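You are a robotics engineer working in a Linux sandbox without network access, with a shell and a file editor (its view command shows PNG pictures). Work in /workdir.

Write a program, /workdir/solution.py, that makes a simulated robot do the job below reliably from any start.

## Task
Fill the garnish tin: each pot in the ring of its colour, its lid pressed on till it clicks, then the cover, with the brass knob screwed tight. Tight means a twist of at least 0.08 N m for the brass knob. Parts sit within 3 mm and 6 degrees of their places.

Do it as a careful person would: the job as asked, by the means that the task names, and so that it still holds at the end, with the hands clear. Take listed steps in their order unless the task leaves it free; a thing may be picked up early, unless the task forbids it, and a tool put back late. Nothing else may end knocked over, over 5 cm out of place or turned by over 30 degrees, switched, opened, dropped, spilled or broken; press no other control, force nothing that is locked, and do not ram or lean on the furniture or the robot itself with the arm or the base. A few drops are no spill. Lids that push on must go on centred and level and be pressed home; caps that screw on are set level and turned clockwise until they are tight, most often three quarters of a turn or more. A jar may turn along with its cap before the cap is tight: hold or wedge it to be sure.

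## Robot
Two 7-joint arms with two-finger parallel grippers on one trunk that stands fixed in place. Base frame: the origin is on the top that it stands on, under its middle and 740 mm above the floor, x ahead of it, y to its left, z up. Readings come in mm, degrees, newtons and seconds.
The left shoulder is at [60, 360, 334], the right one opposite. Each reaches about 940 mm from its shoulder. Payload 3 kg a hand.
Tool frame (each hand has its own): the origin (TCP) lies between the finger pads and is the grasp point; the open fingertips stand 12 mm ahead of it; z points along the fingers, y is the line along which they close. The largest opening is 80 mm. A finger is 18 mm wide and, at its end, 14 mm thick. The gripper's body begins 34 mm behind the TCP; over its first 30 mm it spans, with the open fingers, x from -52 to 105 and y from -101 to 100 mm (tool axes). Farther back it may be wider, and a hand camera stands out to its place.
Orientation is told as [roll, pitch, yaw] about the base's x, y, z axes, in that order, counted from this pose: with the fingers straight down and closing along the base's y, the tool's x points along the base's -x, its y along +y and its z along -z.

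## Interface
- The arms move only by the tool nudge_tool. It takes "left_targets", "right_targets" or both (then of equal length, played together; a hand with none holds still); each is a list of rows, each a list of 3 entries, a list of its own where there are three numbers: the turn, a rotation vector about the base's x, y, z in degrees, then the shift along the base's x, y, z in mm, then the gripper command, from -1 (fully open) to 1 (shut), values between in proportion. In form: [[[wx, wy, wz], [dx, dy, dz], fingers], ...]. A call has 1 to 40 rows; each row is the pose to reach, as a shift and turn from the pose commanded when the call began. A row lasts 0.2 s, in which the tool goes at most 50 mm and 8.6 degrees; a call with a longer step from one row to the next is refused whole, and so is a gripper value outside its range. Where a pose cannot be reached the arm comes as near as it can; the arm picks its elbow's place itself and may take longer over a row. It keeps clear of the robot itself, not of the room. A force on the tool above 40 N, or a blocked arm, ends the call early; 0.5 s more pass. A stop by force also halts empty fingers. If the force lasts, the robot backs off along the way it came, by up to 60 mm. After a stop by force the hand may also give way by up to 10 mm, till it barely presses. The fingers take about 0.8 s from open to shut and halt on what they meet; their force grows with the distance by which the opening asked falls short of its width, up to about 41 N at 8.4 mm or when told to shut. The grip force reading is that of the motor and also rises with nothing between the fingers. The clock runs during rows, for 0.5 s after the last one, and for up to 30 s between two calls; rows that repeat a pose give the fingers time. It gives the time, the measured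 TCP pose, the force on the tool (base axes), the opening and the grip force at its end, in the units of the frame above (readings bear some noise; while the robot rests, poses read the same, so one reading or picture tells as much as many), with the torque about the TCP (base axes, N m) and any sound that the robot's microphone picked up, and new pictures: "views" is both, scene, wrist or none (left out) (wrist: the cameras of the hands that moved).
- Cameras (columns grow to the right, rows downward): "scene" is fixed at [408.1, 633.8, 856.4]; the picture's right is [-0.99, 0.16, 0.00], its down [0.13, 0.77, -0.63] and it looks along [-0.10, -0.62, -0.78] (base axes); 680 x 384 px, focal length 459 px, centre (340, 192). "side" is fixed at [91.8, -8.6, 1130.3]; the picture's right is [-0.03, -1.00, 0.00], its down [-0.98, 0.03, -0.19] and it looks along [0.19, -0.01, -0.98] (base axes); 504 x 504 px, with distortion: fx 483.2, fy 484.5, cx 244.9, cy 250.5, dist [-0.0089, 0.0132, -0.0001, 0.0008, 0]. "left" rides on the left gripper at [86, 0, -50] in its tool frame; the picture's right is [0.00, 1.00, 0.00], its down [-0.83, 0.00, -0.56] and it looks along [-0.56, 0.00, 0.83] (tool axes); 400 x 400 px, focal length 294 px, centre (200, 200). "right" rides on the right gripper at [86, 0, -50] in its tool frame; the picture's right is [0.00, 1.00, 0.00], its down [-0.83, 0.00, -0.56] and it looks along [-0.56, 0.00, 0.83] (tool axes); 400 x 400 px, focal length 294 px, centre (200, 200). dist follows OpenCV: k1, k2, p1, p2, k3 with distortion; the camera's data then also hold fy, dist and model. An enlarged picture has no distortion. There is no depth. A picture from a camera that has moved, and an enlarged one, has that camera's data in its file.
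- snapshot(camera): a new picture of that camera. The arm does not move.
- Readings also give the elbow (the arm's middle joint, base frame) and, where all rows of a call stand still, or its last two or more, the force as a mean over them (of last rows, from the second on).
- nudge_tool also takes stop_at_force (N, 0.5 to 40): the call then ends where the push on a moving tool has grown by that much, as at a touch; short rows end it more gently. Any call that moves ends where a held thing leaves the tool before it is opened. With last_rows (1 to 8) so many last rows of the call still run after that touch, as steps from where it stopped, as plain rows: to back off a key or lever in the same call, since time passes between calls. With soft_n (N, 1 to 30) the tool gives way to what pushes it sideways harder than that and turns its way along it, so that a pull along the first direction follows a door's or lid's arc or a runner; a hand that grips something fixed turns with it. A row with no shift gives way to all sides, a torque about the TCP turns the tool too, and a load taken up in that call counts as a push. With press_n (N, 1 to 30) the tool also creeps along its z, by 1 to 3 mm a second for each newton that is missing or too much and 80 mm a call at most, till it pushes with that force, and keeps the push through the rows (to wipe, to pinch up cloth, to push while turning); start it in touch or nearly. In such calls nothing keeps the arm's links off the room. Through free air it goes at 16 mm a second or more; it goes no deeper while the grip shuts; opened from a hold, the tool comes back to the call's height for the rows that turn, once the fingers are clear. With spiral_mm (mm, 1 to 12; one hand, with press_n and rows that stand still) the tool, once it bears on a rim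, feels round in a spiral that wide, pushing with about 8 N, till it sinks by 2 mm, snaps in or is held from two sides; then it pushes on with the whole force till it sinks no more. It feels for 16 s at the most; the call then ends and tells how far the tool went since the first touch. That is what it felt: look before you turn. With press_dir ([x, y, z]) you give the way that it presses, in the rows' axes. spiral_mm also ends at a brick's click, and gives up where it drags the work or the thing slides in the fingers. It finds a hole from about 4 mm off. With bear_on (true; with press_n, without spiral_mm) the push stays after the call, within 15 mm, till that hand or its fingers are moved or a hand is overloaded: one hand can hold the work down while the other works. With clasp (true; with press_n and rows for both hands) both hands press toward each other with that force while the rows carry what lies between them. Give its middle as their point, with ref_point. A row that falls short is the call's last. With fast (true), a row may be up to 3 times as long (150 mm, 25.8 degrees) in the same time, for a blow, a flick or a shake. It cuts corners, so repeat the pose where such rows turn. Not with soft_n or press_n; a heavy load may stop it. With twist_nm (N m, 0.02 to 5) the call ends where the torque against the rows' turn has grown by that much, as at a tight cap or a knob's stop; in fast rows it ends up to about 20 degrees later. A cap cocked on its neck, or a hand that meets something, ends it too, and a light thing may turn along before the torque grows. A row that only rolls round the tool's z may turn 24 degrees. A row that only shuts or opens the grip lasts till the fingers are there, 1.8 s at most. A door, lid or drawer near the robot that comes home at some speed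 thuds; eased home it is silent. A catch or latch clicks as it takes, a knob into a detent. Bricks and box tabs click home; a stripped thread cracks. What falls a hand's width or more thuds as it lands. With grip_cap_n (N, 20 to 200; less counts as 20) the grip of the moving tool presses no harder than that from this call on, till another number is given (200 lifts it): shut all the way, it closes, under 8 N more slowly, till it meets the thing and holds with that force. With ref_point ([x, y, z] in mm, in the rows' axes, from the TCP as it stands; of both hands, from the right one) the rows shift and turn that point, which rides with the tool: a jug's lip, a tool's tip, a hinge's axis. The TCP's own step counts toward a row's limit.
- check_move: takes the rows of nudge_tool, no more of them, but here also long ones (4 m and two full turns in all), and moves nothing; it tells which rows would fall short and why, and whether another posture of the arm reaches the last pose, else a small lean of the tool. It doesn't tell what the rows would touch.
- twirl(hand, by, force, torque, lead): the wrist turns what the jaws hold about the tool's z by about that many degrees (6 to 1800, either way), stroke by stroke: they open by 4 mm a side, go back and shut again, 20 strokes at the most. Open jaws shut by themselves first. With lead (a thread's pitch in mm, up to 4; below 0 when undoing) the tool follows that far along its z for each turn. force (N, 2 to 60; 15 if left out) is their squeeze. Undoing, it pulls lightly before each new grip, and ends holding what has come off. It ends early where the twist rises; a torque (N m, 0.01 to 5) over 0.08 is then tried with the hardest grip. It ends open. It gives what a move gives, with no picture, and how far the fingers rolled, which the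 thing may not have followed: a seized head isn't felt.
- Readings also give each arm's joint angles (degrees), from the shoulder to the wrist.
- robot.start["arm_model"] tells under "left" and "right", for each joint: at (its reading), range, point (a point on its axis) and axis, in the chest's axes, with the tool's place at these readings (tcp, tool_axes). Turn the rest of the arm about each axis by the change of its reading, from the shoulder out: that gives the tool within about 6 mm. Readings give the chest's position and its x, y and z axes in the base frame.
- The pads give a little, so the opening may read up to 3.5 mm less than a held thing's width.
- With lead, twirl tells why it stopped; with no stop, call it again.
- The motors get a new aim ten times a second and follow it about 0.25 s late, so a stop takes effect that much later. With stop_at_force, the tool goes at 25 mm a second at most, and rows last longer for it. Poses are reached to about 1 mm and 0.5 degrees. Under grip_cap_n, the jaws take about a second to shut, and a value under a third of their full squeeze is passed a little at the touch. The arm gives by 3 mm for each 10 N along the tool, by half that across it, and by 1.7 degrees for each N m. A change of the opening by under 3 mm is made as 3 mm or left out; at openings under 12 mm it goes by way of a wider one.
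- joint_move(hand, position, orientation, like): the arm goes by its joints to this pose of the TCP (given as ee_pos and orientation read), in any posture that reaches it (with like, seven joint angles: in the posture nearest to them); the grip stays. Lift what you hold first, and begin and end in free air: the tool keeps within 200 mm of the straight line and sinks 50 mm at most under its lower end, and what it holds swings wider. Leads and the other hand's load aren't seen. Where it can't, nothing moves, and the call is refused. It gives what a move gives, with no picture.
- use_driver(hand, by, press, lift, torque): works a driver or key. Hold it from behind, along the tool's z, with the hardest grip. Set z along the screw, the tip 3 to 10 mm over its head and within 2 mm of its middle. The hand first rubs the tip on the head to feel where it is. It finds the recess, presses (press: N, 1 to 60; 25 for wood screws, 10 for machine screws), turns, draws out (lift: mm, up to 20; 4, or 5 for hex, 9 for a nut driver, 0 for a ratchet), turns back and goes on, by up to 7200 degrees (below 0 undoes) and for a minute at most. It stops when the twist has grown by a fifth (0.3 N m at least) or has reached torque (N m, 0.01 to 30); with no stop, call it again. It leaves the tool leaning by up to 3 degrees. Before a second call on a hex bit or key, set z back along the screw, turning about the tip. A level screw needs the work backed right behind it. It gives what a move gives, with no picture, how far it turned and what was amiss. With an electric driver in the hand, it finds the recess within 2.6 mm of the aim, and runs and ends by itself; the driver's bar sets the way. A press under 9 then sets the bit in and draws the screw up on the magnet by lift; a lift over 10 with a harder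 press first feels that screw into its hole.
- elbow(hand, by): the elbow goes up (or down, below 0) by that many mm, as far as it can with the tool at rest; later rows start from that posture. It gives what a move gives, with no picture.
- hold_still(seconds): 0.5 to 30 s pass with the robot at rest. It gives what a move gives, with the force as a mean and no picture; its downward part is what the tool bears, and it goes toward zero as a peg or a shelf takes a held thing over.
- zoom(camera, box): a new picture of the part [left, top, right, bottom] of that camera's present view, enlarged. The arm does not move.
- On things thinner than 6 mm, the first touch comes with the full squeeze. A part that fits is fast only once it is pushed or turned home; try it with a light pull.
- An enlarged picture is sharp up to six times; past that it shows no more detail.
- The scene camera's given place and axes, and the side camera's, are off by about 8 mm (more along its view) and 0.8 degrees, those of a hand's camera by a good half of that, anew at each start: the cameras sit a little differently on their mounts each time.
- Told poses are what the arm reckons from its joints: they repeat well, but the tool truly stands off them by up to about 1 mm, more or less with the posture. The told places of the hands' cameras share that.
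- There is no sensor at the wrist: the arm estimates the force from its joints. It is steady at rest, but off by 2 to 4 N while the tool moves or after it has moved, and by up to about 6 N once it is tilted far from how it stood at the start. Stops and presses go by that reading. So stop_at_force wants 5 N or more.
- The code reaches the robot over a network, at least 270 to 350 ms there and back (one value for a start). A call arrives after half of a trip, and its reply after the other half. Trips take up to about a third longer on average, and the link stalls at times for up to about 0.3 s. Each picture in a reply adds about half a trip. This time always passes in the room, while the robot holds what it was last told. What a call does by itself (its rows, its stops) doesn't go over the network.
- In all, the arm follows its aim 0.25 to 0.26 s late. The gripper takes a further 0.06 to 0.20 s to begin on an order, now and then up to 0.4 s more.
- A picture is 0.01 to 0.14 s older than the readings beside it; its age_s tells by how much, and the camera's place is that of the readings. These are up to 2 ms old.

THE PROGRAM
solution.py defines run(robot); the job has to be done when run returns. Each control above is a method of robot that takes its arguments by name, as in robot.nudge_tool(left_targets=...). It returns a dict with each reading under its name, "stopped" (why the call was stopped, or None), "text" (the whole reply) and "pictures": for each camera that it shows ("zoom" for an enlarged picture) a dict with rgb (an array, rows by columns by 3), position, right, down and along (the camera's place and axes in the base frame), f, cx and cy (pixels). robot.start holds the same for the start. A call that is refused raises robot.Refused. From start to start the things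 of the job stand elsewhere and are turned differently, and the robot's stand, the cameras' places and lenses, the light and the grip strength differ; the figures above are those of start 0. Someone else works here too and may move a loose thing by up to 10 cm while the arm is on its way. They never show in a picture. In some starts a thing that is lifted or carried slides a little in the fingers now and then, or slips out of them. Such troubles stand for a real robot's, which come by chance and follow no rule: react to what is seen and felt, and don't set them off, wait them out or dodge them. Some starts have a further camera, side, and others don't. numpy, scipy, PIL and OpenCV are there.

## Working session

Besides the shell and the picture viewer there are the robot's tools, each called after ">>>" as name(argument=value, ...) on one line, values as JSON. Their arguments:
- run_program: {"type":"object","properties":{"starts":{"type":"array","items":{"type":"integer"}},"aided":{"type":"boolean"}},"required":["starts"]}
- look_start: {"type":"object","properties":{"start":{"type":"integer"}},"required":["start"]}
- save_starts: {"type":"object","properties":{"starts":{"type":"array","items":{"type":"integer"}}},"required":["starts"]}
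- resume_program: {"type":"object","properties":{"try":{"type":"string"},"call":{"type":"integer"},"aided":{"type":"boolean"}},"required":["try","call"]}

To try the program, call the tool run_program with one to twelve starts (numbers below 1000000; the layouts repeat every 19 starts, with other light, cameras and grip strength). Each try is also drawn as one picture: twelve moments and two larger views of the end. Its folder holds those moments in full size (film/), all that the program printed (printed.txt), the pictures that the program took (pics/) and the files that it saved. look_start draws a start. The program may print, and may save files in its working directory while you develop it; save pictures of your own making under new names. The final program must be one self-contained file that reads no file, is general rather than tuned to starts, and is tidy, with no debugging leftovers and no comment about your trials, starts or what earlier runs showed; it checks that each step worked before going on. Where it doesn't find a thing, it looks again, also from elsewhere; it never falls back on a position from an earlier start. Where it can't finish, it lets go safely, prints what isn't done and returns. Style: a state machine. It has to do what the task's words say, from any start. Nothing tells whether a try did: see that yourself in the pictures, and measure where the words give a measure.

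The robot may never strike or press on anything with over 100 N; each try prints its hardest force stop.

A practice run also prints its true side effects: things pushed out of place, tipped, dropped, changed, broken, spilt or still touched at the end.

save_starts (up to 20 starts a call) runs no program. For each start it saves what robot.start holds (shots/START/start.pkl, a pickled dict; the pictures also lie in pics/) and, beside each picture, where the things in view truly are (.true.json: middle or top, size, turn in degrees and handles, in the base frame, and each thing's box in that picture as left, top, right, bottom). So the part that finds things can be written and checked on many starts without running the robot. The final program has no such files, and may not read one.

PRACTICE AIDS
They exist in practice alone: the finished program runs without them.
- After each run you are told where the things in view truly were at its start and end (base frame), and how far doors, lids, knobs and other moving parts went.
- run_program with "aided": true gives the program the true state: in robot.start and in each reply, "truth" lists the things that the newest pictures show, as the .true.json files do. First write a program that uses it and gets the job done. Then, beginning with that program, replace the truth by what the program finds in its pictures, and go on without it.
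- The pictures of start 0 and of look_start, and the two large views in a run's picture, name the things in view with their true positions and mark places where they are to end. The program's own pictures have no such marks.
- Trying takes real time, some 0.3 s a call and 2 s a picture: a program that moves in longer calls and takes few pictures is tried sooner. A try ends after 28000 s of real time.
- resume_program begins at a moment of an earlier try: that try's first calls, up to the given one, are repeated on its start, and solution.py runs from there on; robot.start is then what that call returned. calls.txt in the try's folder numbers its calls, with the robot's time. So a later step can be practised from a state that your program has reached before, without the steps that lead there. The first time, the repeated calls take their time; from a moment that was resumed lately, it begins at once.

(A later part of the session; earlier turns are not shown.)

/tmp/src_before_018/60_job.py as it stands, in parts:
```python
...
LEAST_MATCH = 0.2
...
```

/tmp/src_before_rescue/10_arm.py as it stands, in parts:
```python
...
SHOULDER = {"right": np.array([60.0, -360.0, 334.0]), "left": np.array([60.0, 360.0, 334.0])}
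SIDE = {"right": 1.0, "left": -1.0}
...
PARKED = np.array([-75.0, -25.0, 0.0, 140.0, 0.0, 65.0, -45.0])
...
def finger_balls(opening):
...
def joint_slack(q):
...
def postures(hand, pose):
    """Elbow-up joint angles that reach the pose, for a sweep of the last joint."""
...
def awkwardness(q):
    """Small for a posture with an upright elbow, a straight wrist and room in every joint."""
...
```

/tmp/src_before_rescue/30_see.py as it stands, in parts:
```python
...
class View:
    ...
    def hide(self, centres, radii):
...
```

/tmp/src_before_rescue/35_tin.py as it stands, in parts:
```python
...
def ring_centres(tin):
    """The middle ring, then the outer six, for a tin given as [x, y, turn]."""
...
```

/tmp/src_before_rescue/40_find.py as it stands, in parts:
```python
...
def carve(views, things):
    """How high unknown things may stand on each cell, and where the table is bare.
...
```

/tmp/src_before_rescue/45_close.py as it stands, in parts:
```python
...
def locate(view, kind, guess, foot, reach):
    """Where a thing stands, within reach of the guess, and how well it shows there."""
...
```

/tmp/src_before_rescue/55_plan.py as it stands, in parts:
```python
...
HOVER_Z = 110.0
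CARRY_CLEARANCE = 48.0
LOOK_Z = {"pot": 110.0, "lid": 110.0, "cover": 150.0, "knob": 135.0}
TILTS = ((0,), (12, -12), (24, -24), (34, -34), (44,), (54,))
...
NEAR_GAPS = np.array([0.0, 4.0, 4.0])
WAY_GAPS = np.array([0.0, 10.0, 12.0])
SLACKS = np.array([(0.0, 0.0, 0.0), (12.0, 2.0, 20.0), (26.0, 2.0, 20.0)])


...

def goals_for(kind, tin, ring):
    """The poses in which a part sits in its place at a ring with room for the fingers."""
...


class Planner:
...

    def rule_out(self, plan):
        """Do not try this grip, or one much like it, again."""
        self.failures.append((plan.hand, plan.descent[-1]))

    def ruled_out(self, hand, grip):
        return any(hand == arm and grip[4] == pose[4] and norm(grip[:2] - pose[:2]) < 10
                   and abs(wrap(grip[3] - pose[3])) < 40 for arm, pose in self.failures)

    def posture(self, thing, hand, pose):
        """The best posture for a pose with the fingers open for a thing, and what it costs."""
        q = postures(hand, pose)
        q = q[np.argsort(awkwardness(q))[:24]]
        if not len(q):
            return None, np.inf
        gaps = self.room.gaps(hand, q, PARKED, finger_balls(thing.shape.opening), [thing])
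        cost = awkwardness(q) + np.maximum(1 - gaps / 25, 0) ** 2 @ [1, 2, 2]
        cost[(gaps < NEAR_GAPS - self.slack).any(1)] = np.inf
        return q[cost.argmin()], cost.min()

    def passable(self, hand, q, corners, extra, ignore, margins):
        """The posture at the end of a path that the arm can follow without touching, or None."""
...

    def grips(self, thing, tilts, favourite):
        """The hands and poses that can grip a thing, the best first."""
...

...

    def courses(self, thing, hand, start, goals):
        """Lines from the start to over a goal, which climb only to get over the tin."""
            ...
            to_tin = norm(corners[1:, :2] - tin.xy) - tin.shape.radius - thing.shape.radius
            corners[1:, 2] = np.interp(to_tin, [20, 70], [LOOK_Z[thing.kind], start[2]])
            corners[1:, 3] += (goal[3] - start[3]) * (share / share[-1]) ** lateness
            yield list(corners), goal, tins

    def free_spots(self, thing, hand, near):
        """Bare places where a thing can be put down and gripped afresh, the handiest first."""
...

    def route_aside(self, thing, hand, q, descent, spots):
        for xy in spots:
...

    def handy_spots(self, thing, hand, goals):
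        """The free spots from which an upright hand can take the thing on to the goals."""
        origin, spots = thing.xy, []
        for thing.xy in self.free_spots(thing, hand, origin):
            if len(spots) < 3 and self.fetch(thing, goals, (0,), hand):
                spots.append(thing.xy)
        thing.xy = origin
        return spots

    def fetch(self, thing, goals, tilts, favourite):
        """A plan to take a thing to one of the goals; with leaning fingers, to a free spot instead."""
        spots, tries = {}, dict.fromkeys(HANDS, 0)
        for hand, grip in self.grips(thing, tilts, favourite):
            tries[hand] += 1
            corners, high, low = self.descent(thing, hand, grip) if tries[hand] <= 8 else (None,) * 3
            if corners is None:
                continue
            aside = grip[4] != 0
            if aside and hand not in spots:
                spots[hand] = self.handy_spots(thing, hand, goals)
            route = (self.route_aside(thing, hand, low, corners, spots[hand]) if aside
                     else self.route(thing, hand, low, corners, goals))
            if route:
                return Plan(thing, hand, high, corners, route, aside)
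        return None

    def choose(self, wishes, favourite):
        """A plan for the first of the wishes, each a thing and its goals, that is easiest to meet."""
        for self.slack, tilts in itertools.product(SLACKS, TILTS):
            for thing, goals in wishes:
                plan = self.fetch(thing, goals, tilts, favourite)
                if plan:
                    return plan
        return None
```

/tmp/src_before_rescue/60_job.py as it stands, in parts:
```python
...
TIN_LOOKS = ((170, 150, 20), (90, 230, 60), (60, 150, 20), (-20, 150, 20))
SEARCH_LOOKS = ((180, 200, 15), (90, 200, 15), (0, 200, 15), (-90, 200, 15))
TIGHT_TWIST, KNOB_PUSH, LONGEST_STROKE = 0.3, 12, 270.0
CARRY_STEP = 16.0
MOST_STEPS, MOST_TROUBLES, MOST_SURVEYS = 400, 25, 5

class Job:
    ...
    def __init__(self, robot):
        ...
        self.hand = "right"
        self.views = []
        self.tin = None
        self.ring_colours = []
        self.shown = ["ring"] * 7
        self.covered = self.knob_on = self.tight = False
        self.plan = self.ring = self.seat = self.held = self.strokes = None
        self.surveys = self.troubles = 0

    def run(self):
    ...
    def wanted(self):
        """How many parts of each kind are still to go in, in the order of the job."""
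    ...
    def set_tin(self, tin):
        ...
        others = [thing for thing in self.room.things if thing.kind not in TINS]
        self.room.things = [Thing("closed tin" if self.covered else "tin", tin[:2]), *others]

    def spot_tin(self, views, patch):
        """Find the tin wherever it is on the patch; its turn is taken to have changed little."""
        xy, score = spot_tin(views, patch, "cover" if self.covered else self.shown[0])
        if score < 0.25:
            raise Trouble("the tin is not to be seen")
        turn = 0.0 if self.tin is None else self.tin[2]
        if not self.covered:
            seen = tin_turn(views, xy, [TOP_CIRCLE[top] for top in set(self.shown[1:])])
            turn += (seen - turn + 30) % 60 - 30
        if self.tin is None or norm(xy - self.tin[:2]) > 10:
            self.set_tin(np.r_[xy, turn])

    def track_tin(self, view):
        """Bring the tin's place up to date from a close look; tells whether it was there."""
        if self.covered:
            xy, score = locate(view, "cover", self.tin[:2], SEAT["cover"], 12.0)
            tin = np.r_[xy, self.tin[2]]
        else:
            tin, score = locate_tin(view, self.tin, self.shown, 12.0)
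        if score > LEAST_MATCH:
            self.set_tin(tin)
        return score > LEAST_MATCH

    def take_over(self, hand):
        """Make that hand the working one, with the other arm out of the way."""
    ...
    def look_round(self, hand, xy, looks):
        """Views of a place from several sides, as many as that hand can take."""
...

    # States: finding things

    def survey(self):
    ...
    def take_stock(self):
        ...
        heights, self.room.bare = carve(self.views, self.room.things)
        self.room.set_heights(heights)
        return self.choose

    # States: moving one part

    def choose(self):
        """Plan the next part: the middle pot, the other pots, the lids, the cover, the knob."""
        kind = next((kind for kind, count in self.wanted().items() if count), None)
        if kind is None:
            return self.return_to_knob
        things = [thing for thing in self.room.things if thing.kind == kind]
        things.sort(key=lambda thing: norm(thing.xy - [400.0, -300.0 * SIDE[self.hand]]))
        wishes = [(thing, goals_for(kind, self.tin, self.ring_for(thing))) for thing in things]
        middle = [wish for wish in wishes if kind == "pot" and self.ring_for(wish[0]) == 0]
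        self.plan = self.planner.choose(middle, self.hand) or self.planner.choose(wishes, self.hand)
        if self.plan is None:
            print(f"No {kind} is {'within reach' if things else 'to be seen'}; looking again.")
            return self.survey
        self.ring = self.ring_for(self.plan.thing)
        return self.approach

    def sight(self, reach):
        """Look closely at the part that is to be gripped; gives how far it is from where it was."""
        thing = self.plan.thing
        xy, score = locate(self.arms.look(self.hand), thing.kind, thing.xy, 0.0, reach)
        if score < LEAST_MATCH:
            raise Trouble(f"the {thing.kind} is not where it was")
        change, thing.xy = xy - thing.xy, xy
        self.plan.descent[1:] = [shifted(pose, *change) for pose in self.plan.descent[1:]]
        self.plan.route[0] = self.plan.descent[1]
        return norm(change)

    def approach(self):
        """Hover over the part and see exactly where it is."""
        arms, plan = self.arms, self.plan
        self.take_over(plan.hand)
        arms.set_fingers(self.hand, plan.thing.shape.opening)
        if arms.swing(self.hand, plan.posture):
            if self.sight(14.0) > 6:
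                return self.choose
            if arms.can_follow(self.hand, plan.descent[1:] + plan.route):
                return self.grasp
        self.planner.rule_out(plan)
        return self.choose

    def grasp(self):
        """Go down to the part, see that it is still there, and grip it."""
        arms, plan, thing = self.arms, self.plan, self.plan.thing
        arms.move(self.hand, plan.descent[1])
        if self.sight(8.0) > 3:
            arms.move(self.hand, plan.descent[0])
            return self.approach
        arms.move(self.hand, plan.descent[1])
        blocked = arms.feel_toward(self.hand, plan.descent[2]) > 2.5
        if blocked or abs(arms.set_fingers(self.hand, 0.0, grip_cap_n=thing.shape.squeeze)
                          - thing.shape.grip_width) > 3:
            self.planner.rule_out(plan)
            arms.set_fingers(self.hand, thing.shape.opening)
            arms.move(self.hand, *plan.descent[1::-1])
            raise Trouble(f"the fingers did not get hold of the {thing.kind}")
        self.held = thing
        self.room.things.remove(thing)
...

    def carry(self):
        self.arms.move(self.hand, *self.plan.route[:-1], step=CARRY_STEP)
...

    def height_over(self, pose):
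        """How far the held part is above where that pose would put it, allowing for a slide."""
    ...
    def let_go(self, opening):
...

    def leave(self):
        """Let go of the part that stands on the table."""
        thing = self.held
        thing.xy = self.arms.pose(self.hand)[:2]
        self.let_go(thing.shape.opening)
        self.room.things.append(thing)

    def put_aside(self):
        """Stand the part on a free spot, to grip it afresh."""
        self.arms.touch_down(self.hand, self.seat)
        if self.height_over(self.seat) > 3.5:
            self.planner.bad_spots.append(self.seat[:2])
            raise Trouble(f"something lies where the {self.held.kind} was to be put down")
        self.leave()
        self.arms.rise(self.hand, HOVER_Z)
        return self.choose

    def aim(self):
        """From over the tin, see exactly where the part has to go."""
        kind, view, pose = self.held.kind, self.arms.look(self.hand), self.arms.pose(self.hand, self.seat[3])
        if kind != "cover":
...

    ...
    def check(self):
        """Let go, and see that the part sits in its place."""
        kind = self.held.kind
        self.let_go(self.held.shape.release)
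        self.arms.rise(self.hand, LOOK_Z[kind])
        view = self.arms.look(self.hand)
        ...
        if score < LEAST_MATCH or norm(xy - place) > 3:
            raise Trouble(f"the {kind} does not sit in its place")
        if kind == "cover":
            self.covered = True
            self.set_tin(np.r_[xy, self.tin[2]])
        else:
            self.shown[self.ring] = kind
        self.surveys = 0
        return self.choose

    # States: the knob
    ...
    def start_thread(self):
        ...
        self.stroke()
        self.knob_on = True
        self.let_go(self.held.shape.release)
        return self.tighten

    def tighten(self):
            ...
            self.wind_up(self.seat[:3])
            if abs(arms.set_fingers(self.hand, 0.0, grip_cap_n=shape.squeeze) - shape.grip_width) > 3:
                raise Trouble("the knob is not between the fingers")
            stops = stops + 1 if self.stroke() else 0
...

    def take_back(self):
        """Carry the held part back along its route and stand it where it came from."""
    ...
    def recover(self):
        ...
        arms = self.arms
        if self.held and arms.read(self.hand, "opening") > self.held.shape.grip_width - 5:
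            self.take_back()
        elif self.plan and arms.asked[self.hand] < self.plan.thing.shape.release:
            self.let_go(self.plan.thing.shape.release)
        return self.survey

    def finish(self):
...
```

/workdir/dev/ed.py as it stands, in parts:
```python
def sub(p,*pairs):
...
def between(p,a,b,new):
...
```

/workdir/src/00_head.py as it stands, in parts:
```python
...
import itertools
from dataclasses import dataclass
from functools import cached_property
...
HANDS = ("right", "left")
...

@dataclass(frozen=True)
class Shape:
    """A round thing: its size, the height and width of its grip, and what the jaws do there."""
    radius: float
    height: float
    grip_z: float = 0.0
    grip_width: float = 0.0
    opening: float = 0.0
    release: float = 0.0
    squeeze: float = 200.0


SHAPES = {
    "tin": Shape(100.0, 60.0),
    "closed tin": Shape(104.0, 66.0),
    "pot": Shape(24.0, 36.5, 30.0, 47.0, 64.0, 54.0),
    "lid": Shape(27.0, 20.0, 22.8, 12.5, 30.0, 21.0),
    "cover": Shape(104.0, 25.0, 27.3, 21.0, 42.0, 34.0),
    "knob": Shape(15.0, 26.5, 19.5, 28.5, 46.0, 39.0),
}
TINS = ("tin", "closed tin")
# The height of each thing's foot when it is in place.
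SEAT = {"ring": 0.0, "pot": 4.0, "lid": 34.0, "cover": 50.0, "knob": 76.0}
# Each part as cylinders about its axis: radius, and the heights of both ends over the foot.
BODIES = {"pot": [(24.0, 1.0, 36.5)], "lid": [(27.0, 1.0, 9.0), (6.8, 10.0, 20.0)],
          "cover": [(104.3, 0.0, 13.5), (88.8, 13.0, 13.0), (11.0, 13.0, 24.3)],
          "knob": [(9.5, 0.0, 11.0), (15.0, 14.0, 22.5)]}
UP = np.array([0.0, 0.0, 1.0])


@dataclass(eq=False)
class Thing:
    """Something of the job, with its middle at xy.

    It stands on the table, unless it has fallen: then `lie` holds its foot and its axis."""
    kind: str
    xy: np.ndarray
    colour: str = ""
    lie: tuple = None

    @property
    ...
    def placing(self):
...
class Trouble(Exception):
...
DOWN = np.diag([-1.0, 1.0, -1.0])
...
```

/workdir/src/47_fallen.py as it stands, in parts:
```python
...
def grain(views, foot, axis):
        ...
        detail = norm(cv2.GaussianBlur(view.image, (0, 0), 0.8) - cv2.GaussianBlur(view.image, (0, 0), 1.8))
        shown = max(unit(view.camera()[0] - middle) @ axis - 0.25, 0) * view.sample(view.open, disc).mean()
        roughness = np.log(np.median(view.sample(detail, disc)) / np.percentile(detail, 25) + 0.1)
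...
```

```bash
cd /workdir; python3 - <<'E'
exec(open('dev/ed.py').read())
sub('55_plan.py',
('''SLACKS = np.array([(0.0, 0.0, 0.0), (12.0, 2.0, 20.0), (26.0, 2.0, 20.0)])
''','''SLACKS = np.array([(0.0, 0.0, 0.0), (6.0, 2.0, 20.0), (12.0, 3.0, 20.0), (26.0, 5.0, 20.0)])
# A fallen part is let go leaning by one of these angles at most. It rights itself from the
# first four; from the next two an upturned one falls onto its side.
LEANS = (6.0, 22.0, 34.0, 44.0, 104.0, 118.0, 180.0)
RESCUE_TILTS = (0, 12, -12, 24, -24, 34, 44)
'''))
between('55_plan.py','@dataclass\nclass Plan','def goals_for','''@dataclass
class Grip:
    """A hand's pose at a part, the jaws' opening, the widths they may shut to, and the tilt for letting go."""
    hand: str
    pose: np.ndarray
    opening: float
    widths: tuple
    last_tilt: float
    cost: float = 0.0


@dataclass
class Plan:
    """How a thing is fetched: the posture at the hover, the way down to it, and the way on.

    The route leads from over the grip to the pose in which the thing is let go: in the tin,
    or else `aside`."""
    thing: Thing
    grip: Grip
    posture: np.ndarray
    descent: list
    route: list
    aside: bool


def grip_height(shape, tilt):
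    """How far over its foot a part is gripped, so that leaning fingers stay as high as upright ones."""
    cos, sin = heading(abs(tilt))
    return shape.grip_z + 9 * sin - 12 * (1 - cos)


def standing_grips(thing, tilts):
    shape = thing.shape
    widths = (shape.grip_width - 3, shape.grip_width + 3)
    return [Grip(hand, make_pose(thing.xy, grip_height(shape, tilt), yaw, tilt), shape.opening, widths, tilt)
            for hand, tilt, yaw in itertools.product(HANDS, tilts, range(0, 360, 15))]


def fallen_grips(thing, most_lean, least_z):
    """The grips on a fallen part after which the hand can lean so that the part leans no more than that."""
    shape, (foot, axis) = thing.shape, thing.lie
    by_stem = thing.kind == "cover" or (thing.kind == "lid" and lean_of(axis) < 100)
    radius, low, high = max(BODIES[thing.kind])
    last_tilts = np.array(sorted(range(-26, 48, 2), key=abs), float)
    grips = []
    for tilt, yaw in itertools.product(RESCUE_TILTS, bearing(axis) + np.arange(0, 360, 15)):
        held = axis @ axes_of(make_pose(foot, 0.0, yaw, tilt))
        leans = lean_of(rot_y(last_tilts) @ DOWN @ held)
        askew = abs(held[1])
        if leans.min() > most_lean or (by_stem and (askew > 0.3 or held[2] > 0.1)):
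            continue
        if by_stem:
            place = foot + axis * grip_height(shape, lean_of(-held))
            width, opening = shape.grip_width + 3, shape.opening - 4
        else:
            place = foot + axis * (low + high) / 2 + 3 * UP
            place[2] = max(place[2], foot[2] - lowest_point(thing.kind, axis) + 19, least_z)
            width = 2 * radius * np.sqrt(1 - askew ** 2) + (high - low) * askew
            opening = width + 9
        last_tilt = last_tilts[(leans <= most_lean).argmax()]
        cost = 3 * askew * np.sqrt(1.1 - askew ** 2) + (abs(tilt) + abs(last_tilt)) / 80
        grips += [Grip(hand, np.r_[place, yaw, tilt], opening, (7.0, width + 3), last_tilt, cost) for hand in HANDS]
    return grips


def in_hand(thing, grip):
    """The foot and axis of a gripped part in the tool's frame."""
    foot, axis = thing.placing
    return np.array([foot - grip.pose[:3], axis]) @ axes_of(grip.pose)


def load_balls(thing, grip):
    """Balls that cover the shut fingers and the lower edge of their load; both edges, if it has fallen."""
    radius, (foot, axis) = thing.shape.radius, in_hand(thing, grip)
    angles = np.linspace(0, 360, int(radius / 4) + 3, endpoint=False)
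    edge = foot + (radius - 7) * heading(angles) @ square_to(axis)
    heights = {7.0, max(max(BODIES[thing.kind])[2] - 7, 7.0) if thing.lie else 7.0}
    balls = [(6, *(ball + z * axis), 8) for ball in edge for z in heights]
    return np.vstack([finger_balls(grip.widths[1] - 3), balls])


def set_down_poses(thing, grip, xy):
    """The poses in which the gripped part just touches the table at that spot."""
    foot, axis = in_hand(thing, grip) @ (rot_y(grip.last_tilt) @ DOWN).T
    z = max(lowest_point(thing.kind, axis) - foot[2], 17.0) if thing.lie else grip.pose[2]
    return [make_pose(xy, z, yaw, grip.last_tilt) for yaw in range(0, 360, 45)]


''')
between('55_plan.py','    def rule_out','    def passable','''    def rule_out(self, plan):
        """Do not try this grip, or one much like it, again."""
        self.failures.append(plan.grip)

    def ruled_out(self, grip):
        return any(grip.hand == bad.hand and grip.pose[4] == bad.pose[4] and norm(grip.pose[:3] - bad.pose[:3]) < 10
                   and abs(wrap(grip.pose[3] - bad.pose[3])) < 20 for bad in self.failures)

    def posture(self, thing, grip, pose):
        """The best posture for a pose with the fingers open for a grip, and what it costs."""
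        q = postures(grip.hand, pose)
        q = q[np.argsort(awkwardness(q))[:24]]
        if not len(q):
            return None, np.inf
        gaps = self.room.gaps(grip.hand, q, PARKED, finger_balls(grip.opening), [thing])
        cost = awkwardness(q) + np.maximum(1 - gaps / 25, 0) ** 2 @ [1, 2, 2]
        cost[(gaps < NEAR_GAPS - self.slack).any(1)] = np.inf
        return q[cost.argmin()], cost.min()

''')
between('55_plan.py','    def grips(self','    def courses','''    def usable(self, thing, grips, favourite):
        """Those of the grips that an arm can take, the best first."""
        costs = [np.inf if self.ruled_out(grip) else
                 self.posture(thing, grip, grip.pose)[1] + grip.cost + 0.3 * (grip.hand != favourite)
                 + (norm(thing.xy - SHOULDER[grip.hand][:2]) / 720) ** 6 for grip in grips]
        return [grips[index] for index in np.argsort(costs) if costs[index] < np.inf]

    def descent(self, thing, grip):
        """A clear way down to a grip, and the postures at its top and at its end."""
        above = shifted(grip.pose, dz=max(thing.top + 24 - thing.shape.grip_z * (not thing.lie), 45.0 * bool(thing.lie)))
        above[2] = max(thing.top + 24 + (grip.pose[2] - thing.shape.grip_z) * (not thing.lie), grip.pose[2] + 15)
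        outward = bearing(thing.xy - SHOULDER[grip.hand][:2])
        hovers = []
        for offset, turn in ((0, 0), (30, 0), (60, 0), (30, 180), (40, 90), (40, -90)):
            hover = make_pose(thing.xy + offset * heading(outward + turn), thing.top + HOVER_Z, *grip.pose[3:])
            hover[2] = max(HOVER_Z, above[2] + 35)
            q, cost = self.posture(thing, grip, hover)
            hovers.append((cost + offset / 60, hover, q))
            if hovers[0][0] < 0.6:
                break
        for cost, hover, q in sorted(hovers, key=lambda entry: entry[0])[:3]:
            if cost == np.inf:
                break
            corners = [hover, above, grip.pose]
            low = self.passable(grip.hand, q, corners, finger_balls(grip.opening), [thing], NEAR_GAPS)
            if low is not None:
                return corners, q, low
        return None, None, None

    def route(self, thing, grip, q, descent, goals):
        """A way from the grip to one of the goals, straight or round the arm's foot, and low if it can be."""
        hand, (hover, above, _) = grip.hand, descent
        load = load_balls(thing, grip)
        way_gaps = WAY_GAPS + [0.7 * self.slack[0], 0.0, 0.0]
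        for z in (hover[2],) if thing.lie else (grip.pose[2] + CARRY_CLEARANCE, hover[2]):
            start = above + (hover - above) * (z - above[2]) / (hover[2] - above[2])
            lifted = self.passable(hand, q, [grip.pose, above, start], load, [thing], NEAR_GAPS)
            if lifted is None:
                break
            for corners, goal, tins in self.courses(thing, hand, start, goals):
                end = self.passable(hand, lifted, corners, load, [thing], way_gaps)
                if end is not None:
                    end = self.passable(hand, end, [corners[-1], goal], load, [thing, *tins], NEAR_GAPS)
                if end is not None and joint_slack(end) > 6:
                    return [above, *corners, goal]
        return None

''')
sub('55_plan.py',
('''        above = shifted(grip.pose, dz=max(thing.top + 24 - thing.shape.grip_z * (not thing.lie), 45.0 * bool(thing.lie)))
        above[2] = max(thing.top + 24 + (grip.pose[2] - thing.shape.grip_z) * (not thing.lie), grip.pose[2] + 15)
''','''        above = shifted(grip.pose, dz=max(thing.top + 26 - grip.pose[2], 18.0))
'''),
('''            hover = make_pose(thing.xy + offset * heading(outward + turn), thing.top + HOVER_Z, *grip.pose[3:])
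            hover[2] = max(HOVER_Z, above[2] + 35)
''','''            xy = grip.pose[:2] + offset * heading(outward + turn)
            hover = make_pose(xy, max(HOVER_Z, above[2] + 35), *grip.pose[3:])
'''),
('''            corners[1:, 2] = np.interp(to_tin, [20, 70], [LOOK_Z[thing.kind], start[2]])
            corners[1:, 3] += (goal[3] - start[3]) * (share / share[-1]) ** lateness
''','''            corners[1:, 2] = np.interp(to_tin, [20, 70], [max(LOOK_Z[thing.kind], start[2]), start[2]])
            corners[1:, 3:] += np.outer((share / share[-1]) ** lateness, goal[3:] - start[3:])
'''))
between('55_plan.py','    def route_aside',None,'''    def handy_spots(self, thing, hand, goals):
        """The free spots from which an upright hand can take the thing on to the goals."""
        candidates, spots = self.free_spots(thing, hand, thing.xy), []
        origin, thing.lie = (thing.xy, thing.lie), None
        for thing.xy in candidates:
            if len(spots) < 3 and self.fetch(thing, goals, standing_grips(thing, (0,)), hand):
                spots.append(thing.xy)
        thing.xy, thing.lie = origin
        return spots

    def fetch(self, thing, goals, grips, favourite):
        """A plan to take a thing to one of the goals; if it has fallen or the fingers lean, to a free spot."""
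        spots, tries = {}, dict.fromkeys(HANDS, 0)
        for grip in self.usable(thing, grips, favourite):
            tries[grip.hand] += 1
            corners, high, low = self.descent(thing, grip) if tries[grip.hand] <= 8 else (None,) * 3
            if corners is None:
                continue
            aside = bool(thing.lie or grip.pose[4])
            if aside and grip.hand not in spots:
                spots[grip.hand] = self.handy_spots(thing, grip.hand, goals)
            for ends in [set_down_poses(thing, grip, xy) for xy in spots[grip.hand]] if aside else [goals]:
                route = self.route(thing, grip, low, corners, ends)
                if route:
                    return Plan(thing, grip, high, corners, route, aside)
        return None

    def choose(self, wishes, favourite):
        """A plan for the first of the wishes, each a thing and its goals, that is easiest to meet."""
        for self.slack, tilts in itertools.product(SLACKS, TILTS):
            for thing, goals in wishes:
                plan = self.fetch(thing, goals, standing_grips(thing, tilts), favourite)
                if plan:
                    return plan
        return None

    def rescue(self, thing, goals, favourite):
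        """A plan to take a fallen part to a free spot, and to leave it there as upright as can be."""
        tin = self.room.things[0]
        least_z = 34.0 * (norm(thing.xy - tin.xy) < tin.shape.radius)
        for slacks in (SLACKS[:2], SLACKS[2:]):
            for lean, self.slack in itertools.product(LEANS, slacks):
                plan = self.fetch(thing, goals, fallen_grips(thing, lean, least_z), favourite)
                if plan:
                    return plan
        return None
''')

# ---- job
sub('60_job.py',
('''SEARCH_LOOKS = ((180, 200, 15), (90, 200, 15), (0, 200, 15), (-90, 200, 15))
''','''SEARCH_LOOKS = ((180, 200, 15), (90, 200, 15), (0, 200, 15), (-90, 200, 15))
SEARCH_REACH = 140.0
'''),
('MOST_STEPS, MOST_TROUBLES, MOST_SURVEYS = 400, 25, 5','MOST_STEPS, MOST_TROUBLES, MOST_SURVEYS, MOST_SEARCHES = 400, 25, 5, 25'),
('''        self.plan = self.ring = self.seat = self.held = self.strokes = None
        self.surveys = self.troubles = 0
''','''        self.plan = self.ring = self.seat = self.held = self.lost = self.strokes = None
        self.surveys = self.searches = self.troubles = 0
'''),
('''        self.room.things = [Thing("closed tin" if self.covered else "tin", tin[:2]), *others]
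''','''        self.room.things = [Thing("closed tin" if self.covered else "tin", tin[:2]), *others]
        self.room.contents = [(tin[:2], 100.0, 63.0 if self.covered else 10.0)] + [
            (foot[:2], radius, foot[2] + top) for kind, foot in self.fitted() if kind != "ring"
            for radius, _, top in BODIES[kind]]

    def fitted(self):
        """The kind and the foot of all that is in or on the tin."""
        stack = ["ring", "pot", "lid"]
        inside = [(kind, np.r_[xy, SEAT[kind]]) for xy, top in zip(ring_centres(self.tin), self.shown)
                  for kind in stack[:stack.index(top) + 1]]
        return inside + [("cover", np.r_[self.tin[:2], SEAT["cover"]])] * self.covered

    def note_fitted(self, kind):
        if kind in ("pot", "lid"):
            self.shown[self.ring] = kind
        self.covered |= kind == "cover"
        self.knob_on |= kind == "knob"
        self.surveys = 0
        self.set_tin(self.tin)

    def lose(self, thing):
        """Note that it is no longer known how that part lies."""
        self.room.things = [other for other in self.room.things if other is not thing]
        self.lost = thing
'''),
('''    # States: finding things
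''','''    def search_views(self, xy, looks):
        """Views round a place, by the handier arm first, in which all that is known is left out."""
        views = []
        for hand in sorted(HANDS, key=lambda hand: abs(norm(xy - SHOULDER[hand][:2]) - 480) - 100 * (hand == self.hand)):
            if len(views) <= len(looks) // 2:
                views += self.look_round(hand, xy, np.multiply(looks, [SIDE[hand], 1, 1]))
        known = self.fitted() + [(thing.kind, thing.placing[0]) for thing in self.room.things]
        for view, (kind, foot) in itertools.product(views, known):
            hide_outline(view, "tin" if kind in TINS else kind, foot)
        return views

    def seek(self, xy):
        """Look round a place for the lost part, and more closely at what may be it; tells whether it is found."""
        thing, views = self.lost, self.search_views(xy, SEARCH_LOOKS)
        for _ in range(3 if len(views) > 1 else 0):
            foot, axis, fit = Seeker(views, thing, self.room).find(xy, SEARCH_REACH)
            if fit < 0.7 * LEAST_FIT[thing.kind]:
                break
            middle = foot + axis * thing.shape.height / 2
            close = self.search_views(middle[:2], [(bearing(axis) + turn, middle[2] + 115, 45) for turn in (0, 180)])
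            foot, axis, fit = Seeker(views + close, thing, self.room).find(middle[:2], 15.0)
            if fit > LEAST_FIT[thing.kind]:
                self.note_found(foot, axis)
                return True
            for view in views:
                view.hide([middle], [20.0])
        return False

    def note_found(self, foot, axis):
        """Sort out whether the lost part is in its place, stands on the table or has fallen."""
        thing, self.lost = self.lost, None
        off = foot - np.r_[ring_centres(self.tin)[self.ring], SEAT[thing.kind]]
        level = lean_of(axis) < 7
        if (level and norm(off[:2]) < 3.5 and -4 < off[2] < (10 if thing.kind == "knob" else 3.5)
                and (thing.kind != "lid" or self.arms.clicked)):
            self.note_fitted(thing.kind)
            return
        thing.xy = foot[:2] + axis[:2] * thing.shape.height / 2
        stands = level and foot[2] < 5 and norm(thing.xy - self.tin[:2]) > 100
        thing.lie = None if stands else (foot, axis)
        self.room.things.append(thing)
        self.room.set_heights(carve(self.views, self.room.things + self.stock)[0])

    # States: finding things
'''),
('''        self.room.set_heights(heights)
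        return self.choose
''','''        self.room.set_heights(heights)
        self.room.ever_bare = self.room.ever_bare | self.room.bare
        self.stock = [replace(thing) for thing in self.room.things]
        if self.lost and sum(part.kind == self.lost.kind for part in parts) < self.wanted()[self.lost.kind]:
            return self.search_widely
        self.lost = None
        return self.choose

    def search(self):
        """Look for the lost part round its last place, however it may lie."""
        self.searches += 1
        if self.searches > MOST_SEARCHES:
            return None
        self.arms.rise(self.hand, 150.0)
        return self.choose if self.seek(self.lost.xy) else self.survey

    def search_widely(self):
        """Look farther afield for a lost part that the survey has missed as well."""
        places = self.lost.xy + np.vstack([np.zeros(2), 200.0 * heading(np.arange(0, 360, 60))])
        if not any(self.seek(xy) for xy in places if xy[0] > 0):
            print(f"The {self.lost.kind} is not to be found; looking again.")
            return self.survey
        return self.choose
'''),
('''        self.views = []
        self.tin = None
''','''        self.views, self.stock = [], []
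        self.tin = None
'''),
('''        self.plan = self.planner.choose(middle, self.hand) or self.planner.choose(wishes, self.hand)
        if self.plan is None:
''','''        fallen = next((wish for wish in wishes if wish[0].lie), None)
        self.plan = (self.planner.rescue(*fallen, self.hand) if fallen else
                     self.planner.choose(middle, self.hand) or self.planner.choose(wishes, self.hand))
        if self.plan is None and fallen:
            self.lose(fallen[0])
            raise Trouble(f"there is no room to grip the fallen {kind}")
        if self.plan is None:
'''))
between('60_job.py','    def sight(self','    def carry(self','''    def sight(self, reach):
        """Look closely at the standing part that is to be gripped; gives how far it is from where it was."""
        thing = self.plan.thing
        if thing.lie:
            return 0.0
        view = self.arms.look(self.hand)
        xy, score = locate(view, thing.kind, thing.xy, 0.0, reach)
        if score < LEAST_MATCH or (thing.kind == "pot" and grain([view], np.r_[xy, 0.0], UP) < -0.2):
            self.lose(thing)
            raise Trouble(f"the {thing.kind} does not stand where it was")
        change, thing.xy = xy - thing.xy, xy
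        self.plan.descent[1:] = [shifted(pose, *change) for pose in self.plan.descent[1:]]
        self.plan.route[0] = self.plan.descent[1]
        return norm(change)

    def approach(self):
        """Hover over the part and see exactly where it is."""
        arms, plan = self.arms, self.plan
        self.take_over(plan.grip.hand)
        arms.set_fingers(self.hand, plan.grip.opening)
        if arms.swing(self.hand, plan.posture):
            if self.sight(14.0) > 6:
                return self.choose
            if arms.can_follow(self.hand, plan.descent[1:] + plan.route):
                return self.grasp
        self.planner.rule_out(plan)
        return self.choose

    def grasp(self):
        """Go down to the part, see that it is still there, and grip it."""
        arms, plan, thing = self.arms, self.plan, self.plan.thing
        arms.move(self.hand, plan.descent[1])
        if self.sight(8.0) > 3:
            arms.move(self.hand, plan.descent[0])
            return self.approach
        arms.move(self.hand, plan.descent[1])
        arms.clicked = False
        short = arms.feel_toward(self.hand, plan.descent[2])
        if short < (10.0 if thing.lie else 2.5):
            arms.ease(self.hand)
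            if plan.grip.widths[0] < arms.set_fingers(self.hand, 0.0, grip_cap_n=FIRM_GRIP) < plan.grip.widths[1]:
                self.held = thing
                self.room.things.remove(thing)
                return self.carry
        self.planner.rule_out(plan)
        self.lose(thing)
        arms.set_fingers(self.hand, plan.grip.opening)
        arms.move(self.hand, *plan.descent[1::-1])
        raise Trouble(f"the fingers did not get hold of the {thing.kind}")

''')
between('60_job.py','    def leave(self','    def aim(self','''    def leave(self):
        """Let go of the part on the table; if it had fallen, it is not known how it comes to lie."""
        thing = self.held
        thing.xy = self.arms.pose(self.hand)[:2]
        self.let_go(self.plan.grip.opening)
        self.room.things.append(thing)
        if thing.lie:
            self.lose(thing)

    def put_aside(self):
        """Put the part down on a free spot, to grip it afresh."""
        height = self.arms.touch_down(self.hand, self.seat)
        if height > 15 if self.held.lie else self.height_over(self.seat) > 3.5:
            self.planner.bad_spots.append(self.seat[:2])
            raise Trouble(f"something lies where the {self.held.kind} was to be put down")
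        self.leave()
        self.arms.rise(self.hand, HOVER_Z)
        return self.search if self.lost else self.choose

''')
sub('60_job.py',
('''        kind = self.held.kind
        self.let_go(self.held.shape.release)
''','''        thing, kind = self.held, self.held.kind
        self.let_go(thing.shape.release)
'''),
('''            raise Trouble(f"the {kind} does not sit in its place")
        if kind == "cover":
            self.covered = True
            self.set_tin(np.r_[xy, self.tin[2]])
        else:
            self.shown[self.ring] = kind
        self.surveys = 0
        return self.choose
''','''            thing.xy = place
            self.lose(thing)
            raise Trouble(f"the {kind} does not sit in its place")
        if kind == "cover":
            self.tin = np.r_[xy, self.tin[2]]
        self.note_fitted(kind)
        return self.choose
'''),
('''        self.knob_on = True
        self.let_go''','''        self.note_fitted("knob")
        self.let_go'''),
('''grip_cap_n=shape.squeeze) - shape.grip_width) > 3:
''','''grip_cap_n=FIRM_GRIP) - shape.grip_width) > 3:
                self.knob_on = False
                self.lose(Thing("knob", self.tin[:2]))
'''),
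('CARRY_STEP = 16.0','CARRY_STEP, FIRM_GRIP = 16.0, 200'),
('''        if self.held and arms.read(self.hand, "opening") > self.held.shape.grip_width - 5:
            self.take_back()
        elif self.plan and arms.asked[self.hand] < self.plan.thing.shape.release:
            self.let_go(self.plan.thing.shape.release)
        return self.survey
''','''        if self.held and self.holds():
            self.take_back()
        elif self.held:
            self.held.xy = arms.pose(self.hand)[:2]
            self.lose(self.held)
            self.held = None
        elif self.plan and not arms.asked[self.hand]:
            self.let_go(self.plan.thing.shape.release)
        return self.search if self.lost else self.survey
'''),
('''    def take_back(self):''','''    def holds(self):
        """Whether the fingers, given time to shut, still have their load between them."""
        return self.arms.set_fingers(self.hand, 0.0) > self.plan.grip.widths[0] - 2

    def take_back(self):'''))
sub('00_head.py',('import dataclass','import dataclass, replace'),('    squeeze: float = 200.0\n',''))
sub('47_fallen.py',('@ axis - 0.25, 0)','@ axis - 0.35, 0)'))
E
grep -n "grip_pose\|plan.hand\|squeeze" src/*.py dev/tail.py dev/t14.py; sed -n '/def recover/,$p' src/60_job.py
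```

```text
    def recover(self):
        """Free the hand, and look afresh."""
        arms = self.arms
        if self.held and self.holds():
            self.take_back()
        elif self.held:
            self.held.xy = arms.pose(self.hand)[:2]
            self.lose(self.held)
            self.held = None
        elif self.plan and not arms.asked[self.hand]:
            self.let_go(self.plan.thing.shape.release)
        return self.search if self.lost else self.survey

    def finish(self):
        """Get the hand free and clear, and tell what is not done."""
        try:
            if self.held:
                below = self.arms.pose(self.hand)
                below[2] = self.held.shape.grip_z
                self.arms.touch_down(self.hand, below)
                self.leave()
            self.arms.rise(self.hand, 250.0)
        except Trouble as trouble:
            print(f"Trouble: {trouble}.")
        left = [f"{count} {kind}" for kind, count in self.wanted().items() if count]
        left += [] if self.tight else ["tightening the knob"]
        print(f"Not done: {', '.join(left)}." if left else "The tin is filled, covered and screwed tight.")


def run(robot):
    Job(robot).run()
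```

```bash
cd /workdir; ls; ls src dev; wc -l src/*.py; cat dev/build.sh; cat dev/tail.py
```

```text
dev
pics
runs
shots
solution.py
src
start0
view
dev:
base.py
body.py
build.sh
cal.pkl
collect1.py
drops.py
e_left0.npy
e_right0.npy
ed.py
kin.py
lib.py
mont.py
o5.pkl
old
slides.py
t1.py
t10.py
t11.py
t12.py
t13.py
t14.py
t15.py
t16.py
t2.py
t20.py
t21.py
t22.py
t23.py
t3.py
t30.py
t31.py
t32.py
t33.py
t4.py
t40.py
t41.py
t5.py
t6.py
t7.py
t8.py
t9.py
tail.py
v1.py
v2.py
v3.py
v4.py
v5.py
v6.py
v7.py
v8.py
vis0.py
worlds.pkl
x1.py
x2.py
x3.py
x4.py

src:
00_head.py
10_arm.py
20_room.py
30_see.py
35_tin.py
40_find.py
45_close.py
47_fallen.py
50_drive.py
55_plan.py
60_job.py
  165 src/00_head.py
  132 src/10_arm.py
   77 src/20_room.py
  157 src/30_see.py
   95 src/35_tin.py
  105 src/40_find.py
   77 src/45_close.py
  149 src/47_fallen.py
  197 src/50_drive.py
  279 src/55_plan.py
  550 src/60_job.py
 1983 total
#!/bin/bash
cd /workdir
if [ "$1" = final ]; then awk 'FNR==1 && NR>1 {print ""} {print}' src/*.py > solution.py; else cat src/*.py dev/tail.py $2 > solution.py; fi
python3 -c "import ast;ast.parse(open('solution.py').read())" && wc -l solution.py


# ---- development logging
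import pickle as _pk, time as _tm, traceback as _tb
_LOG=open('log.txt','w'); _VIEWS=[]; _S={'state':'','truth':{}}
np.set_printoptions(suppress=True,linewidth=250,precision=2)
def _log(*a): print(*a,file=_LOG,flush=True)
_call0=Arms.call
def _call(self,control,**k):
    h=k.get('hand') or k.get('camera') or ('left' if 'left_targets' in k else 'right'); _S['n']=_S.get('n',0)+1
    if _S['n']>2000 or _tm.time()-_S['t0']>4500: _log('WATCHDOG'); raise SystemExit
    try: r=_call0(self,control,**k)
    except Trouble as t: _log('   ',_S['n'],control,h,'REFUSED',t); raise
    for t in r.get('truth',[]):
        L=_S['truth'].setdefault(t['name'],[]); c=np.array(t['centre'])
        if not any(norm(c-o)<2 for o in L):
            if _S.get('told') and not (_S['job'].held and _S['job'].held.kind==t['name'].split()[-1] and norm(c-self.read(_S['job'].hand,'ee_pos'))<30): _log('      truth new',t['name'],c,t.get('yaw'))
            L.append(c)
    j=_S.get('job'); note=''
    if j and j.held and 'left_ee_pos' in self.reading:
        P=self.read(j.hand,'ee_pos'); A=self.axes(j.hand)
        T=[t for t in r.get('truth',[]) if j.held.kind==t['name'].split()[-1]]
        if T:
            t=min(T,key=lambda t:norm(np.array(t['centre'])-P)); d=(np.array(t['centre'])-P)@A
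            note=f"in hand {d.round(1)} tilt {t.get('tilt')}"
    if control=='check_move': _log('   ',_S['n'],'check',r['text'][:200].replace('\n',' ')); return r
    if control=='snapshot':
        p=dict(r['pictures'][h]); p['rgb']=cv2.imencode('.png',p['rgb'])[1]; j=_S['job']
        _VIEWS.append(dict(p=p,hand=h,mount=self.mount[h],q={a:self.joints(a) for a in HANDS},opening=float(self.read(h,'opening')),pose=self.pose(h),state=_S['state'],kind=j.plan.thing.kind if j.plan else '',ring=j.ring,shown=list(j.shown),tin=j.tin,xy=j.plan.thing.xy if j.plan else None,truth=[(t['name'],t['centre']) for t in r.get('truth',[])]))
        _log('   ',_S['n'],'view',len(_VIEWS)-1,note); return r
    o={a:b for a,b in k.items() if a not in('left_targets','right_targets','hand','position','orientation','like')}
    x=[l.replace('the force on the tool changed by as much as was asked','TOUCH').replace('the torque grew by the amount asked','TWIST').split('; the commanded')[0][:200] for l in r['text'].split('\n') if not l.startswith(('left_','right_','chest','clock','left joints','right joints'))]
    _log('   ',_S['n'],control[:5],h[0],o or '',f"t{r['clock']:.0f}",self.pose(h).round(1),'F',self.read(h,'ft_force').round(0),'Mz',r[h+'_moment'][2],'op',r[h+'_opening'],'q',self.joints(h).round().astype(int),note,x or '')
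    return r
Arms.call=_call
def _wrap(name):
    f=globals()[name]
    def g(*a,**k):
        r=f(*a,**k); _log('     ',name,*[x for x in a[1:] if isinstance(x,(str,float,np.ndarray))],'->',*[np.round(x,2) for x in (r if isinstance(r,tuple) else [r])]); return r
    globals()[name]=g
for _n in ('locate','locate_tin','load_slide','spot_tin','calibrate'): _wrap(_n)
def _state(name):
    f=getattr(Job,name)
    def g(self):
        _S['state']=name; _S['job']=self; _log(name.upper(),f'[{_tm.time()-_S["t0"]:.0f}s]')
        try: r=f(self)
        except Trouble as t: _log('TROUBLE',t); raise
        if name=='take_stock': _S['told']=True; _log(self.ring_colours,*[f'{t.colour}{t.kind}{t.xy.round()}' for t in self.room.things]); _pk.dump((self.tin,[(t.kind,t.xy,t.colour) for t in self.room.things[1:]],self.ring_colours,carve(self.views,self.room.things)[0],self.room.bare),open(f'world{_S["n"]}.pkl','wb'))
        if name=='choose' and self.plan: p=self.plan; _log('  plan',p.thing.colour,p.thing.kind,p.hand,'grip',p.descent[-1].round(),'hover',p.descent[0][:2].round(),'to',p.route[-1].round(),'aside'*int(p.aside),'ring',self.ring)
        return r
    setattr(Job,name,g)
for _n in 'survey calibrate take_stock choose approach grasp carry put_aside aim set_in press_on check start_thread tighten check_knob return_to_knob recover finish'.split()+globals().get('_MORE',[]):
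    if hasattr(Job,_n): _state(_n)
_run0=run
def run(robot):
    _S['t0']=_tm.time()
    try: _run0(robot)
    except Exception: _log(_tb.format_exc()); raise
    finally: _pk.dump(_VIEWS,open('views.pkl','wb')); _log('END',round(_tm.time()-_S['t0']))
```

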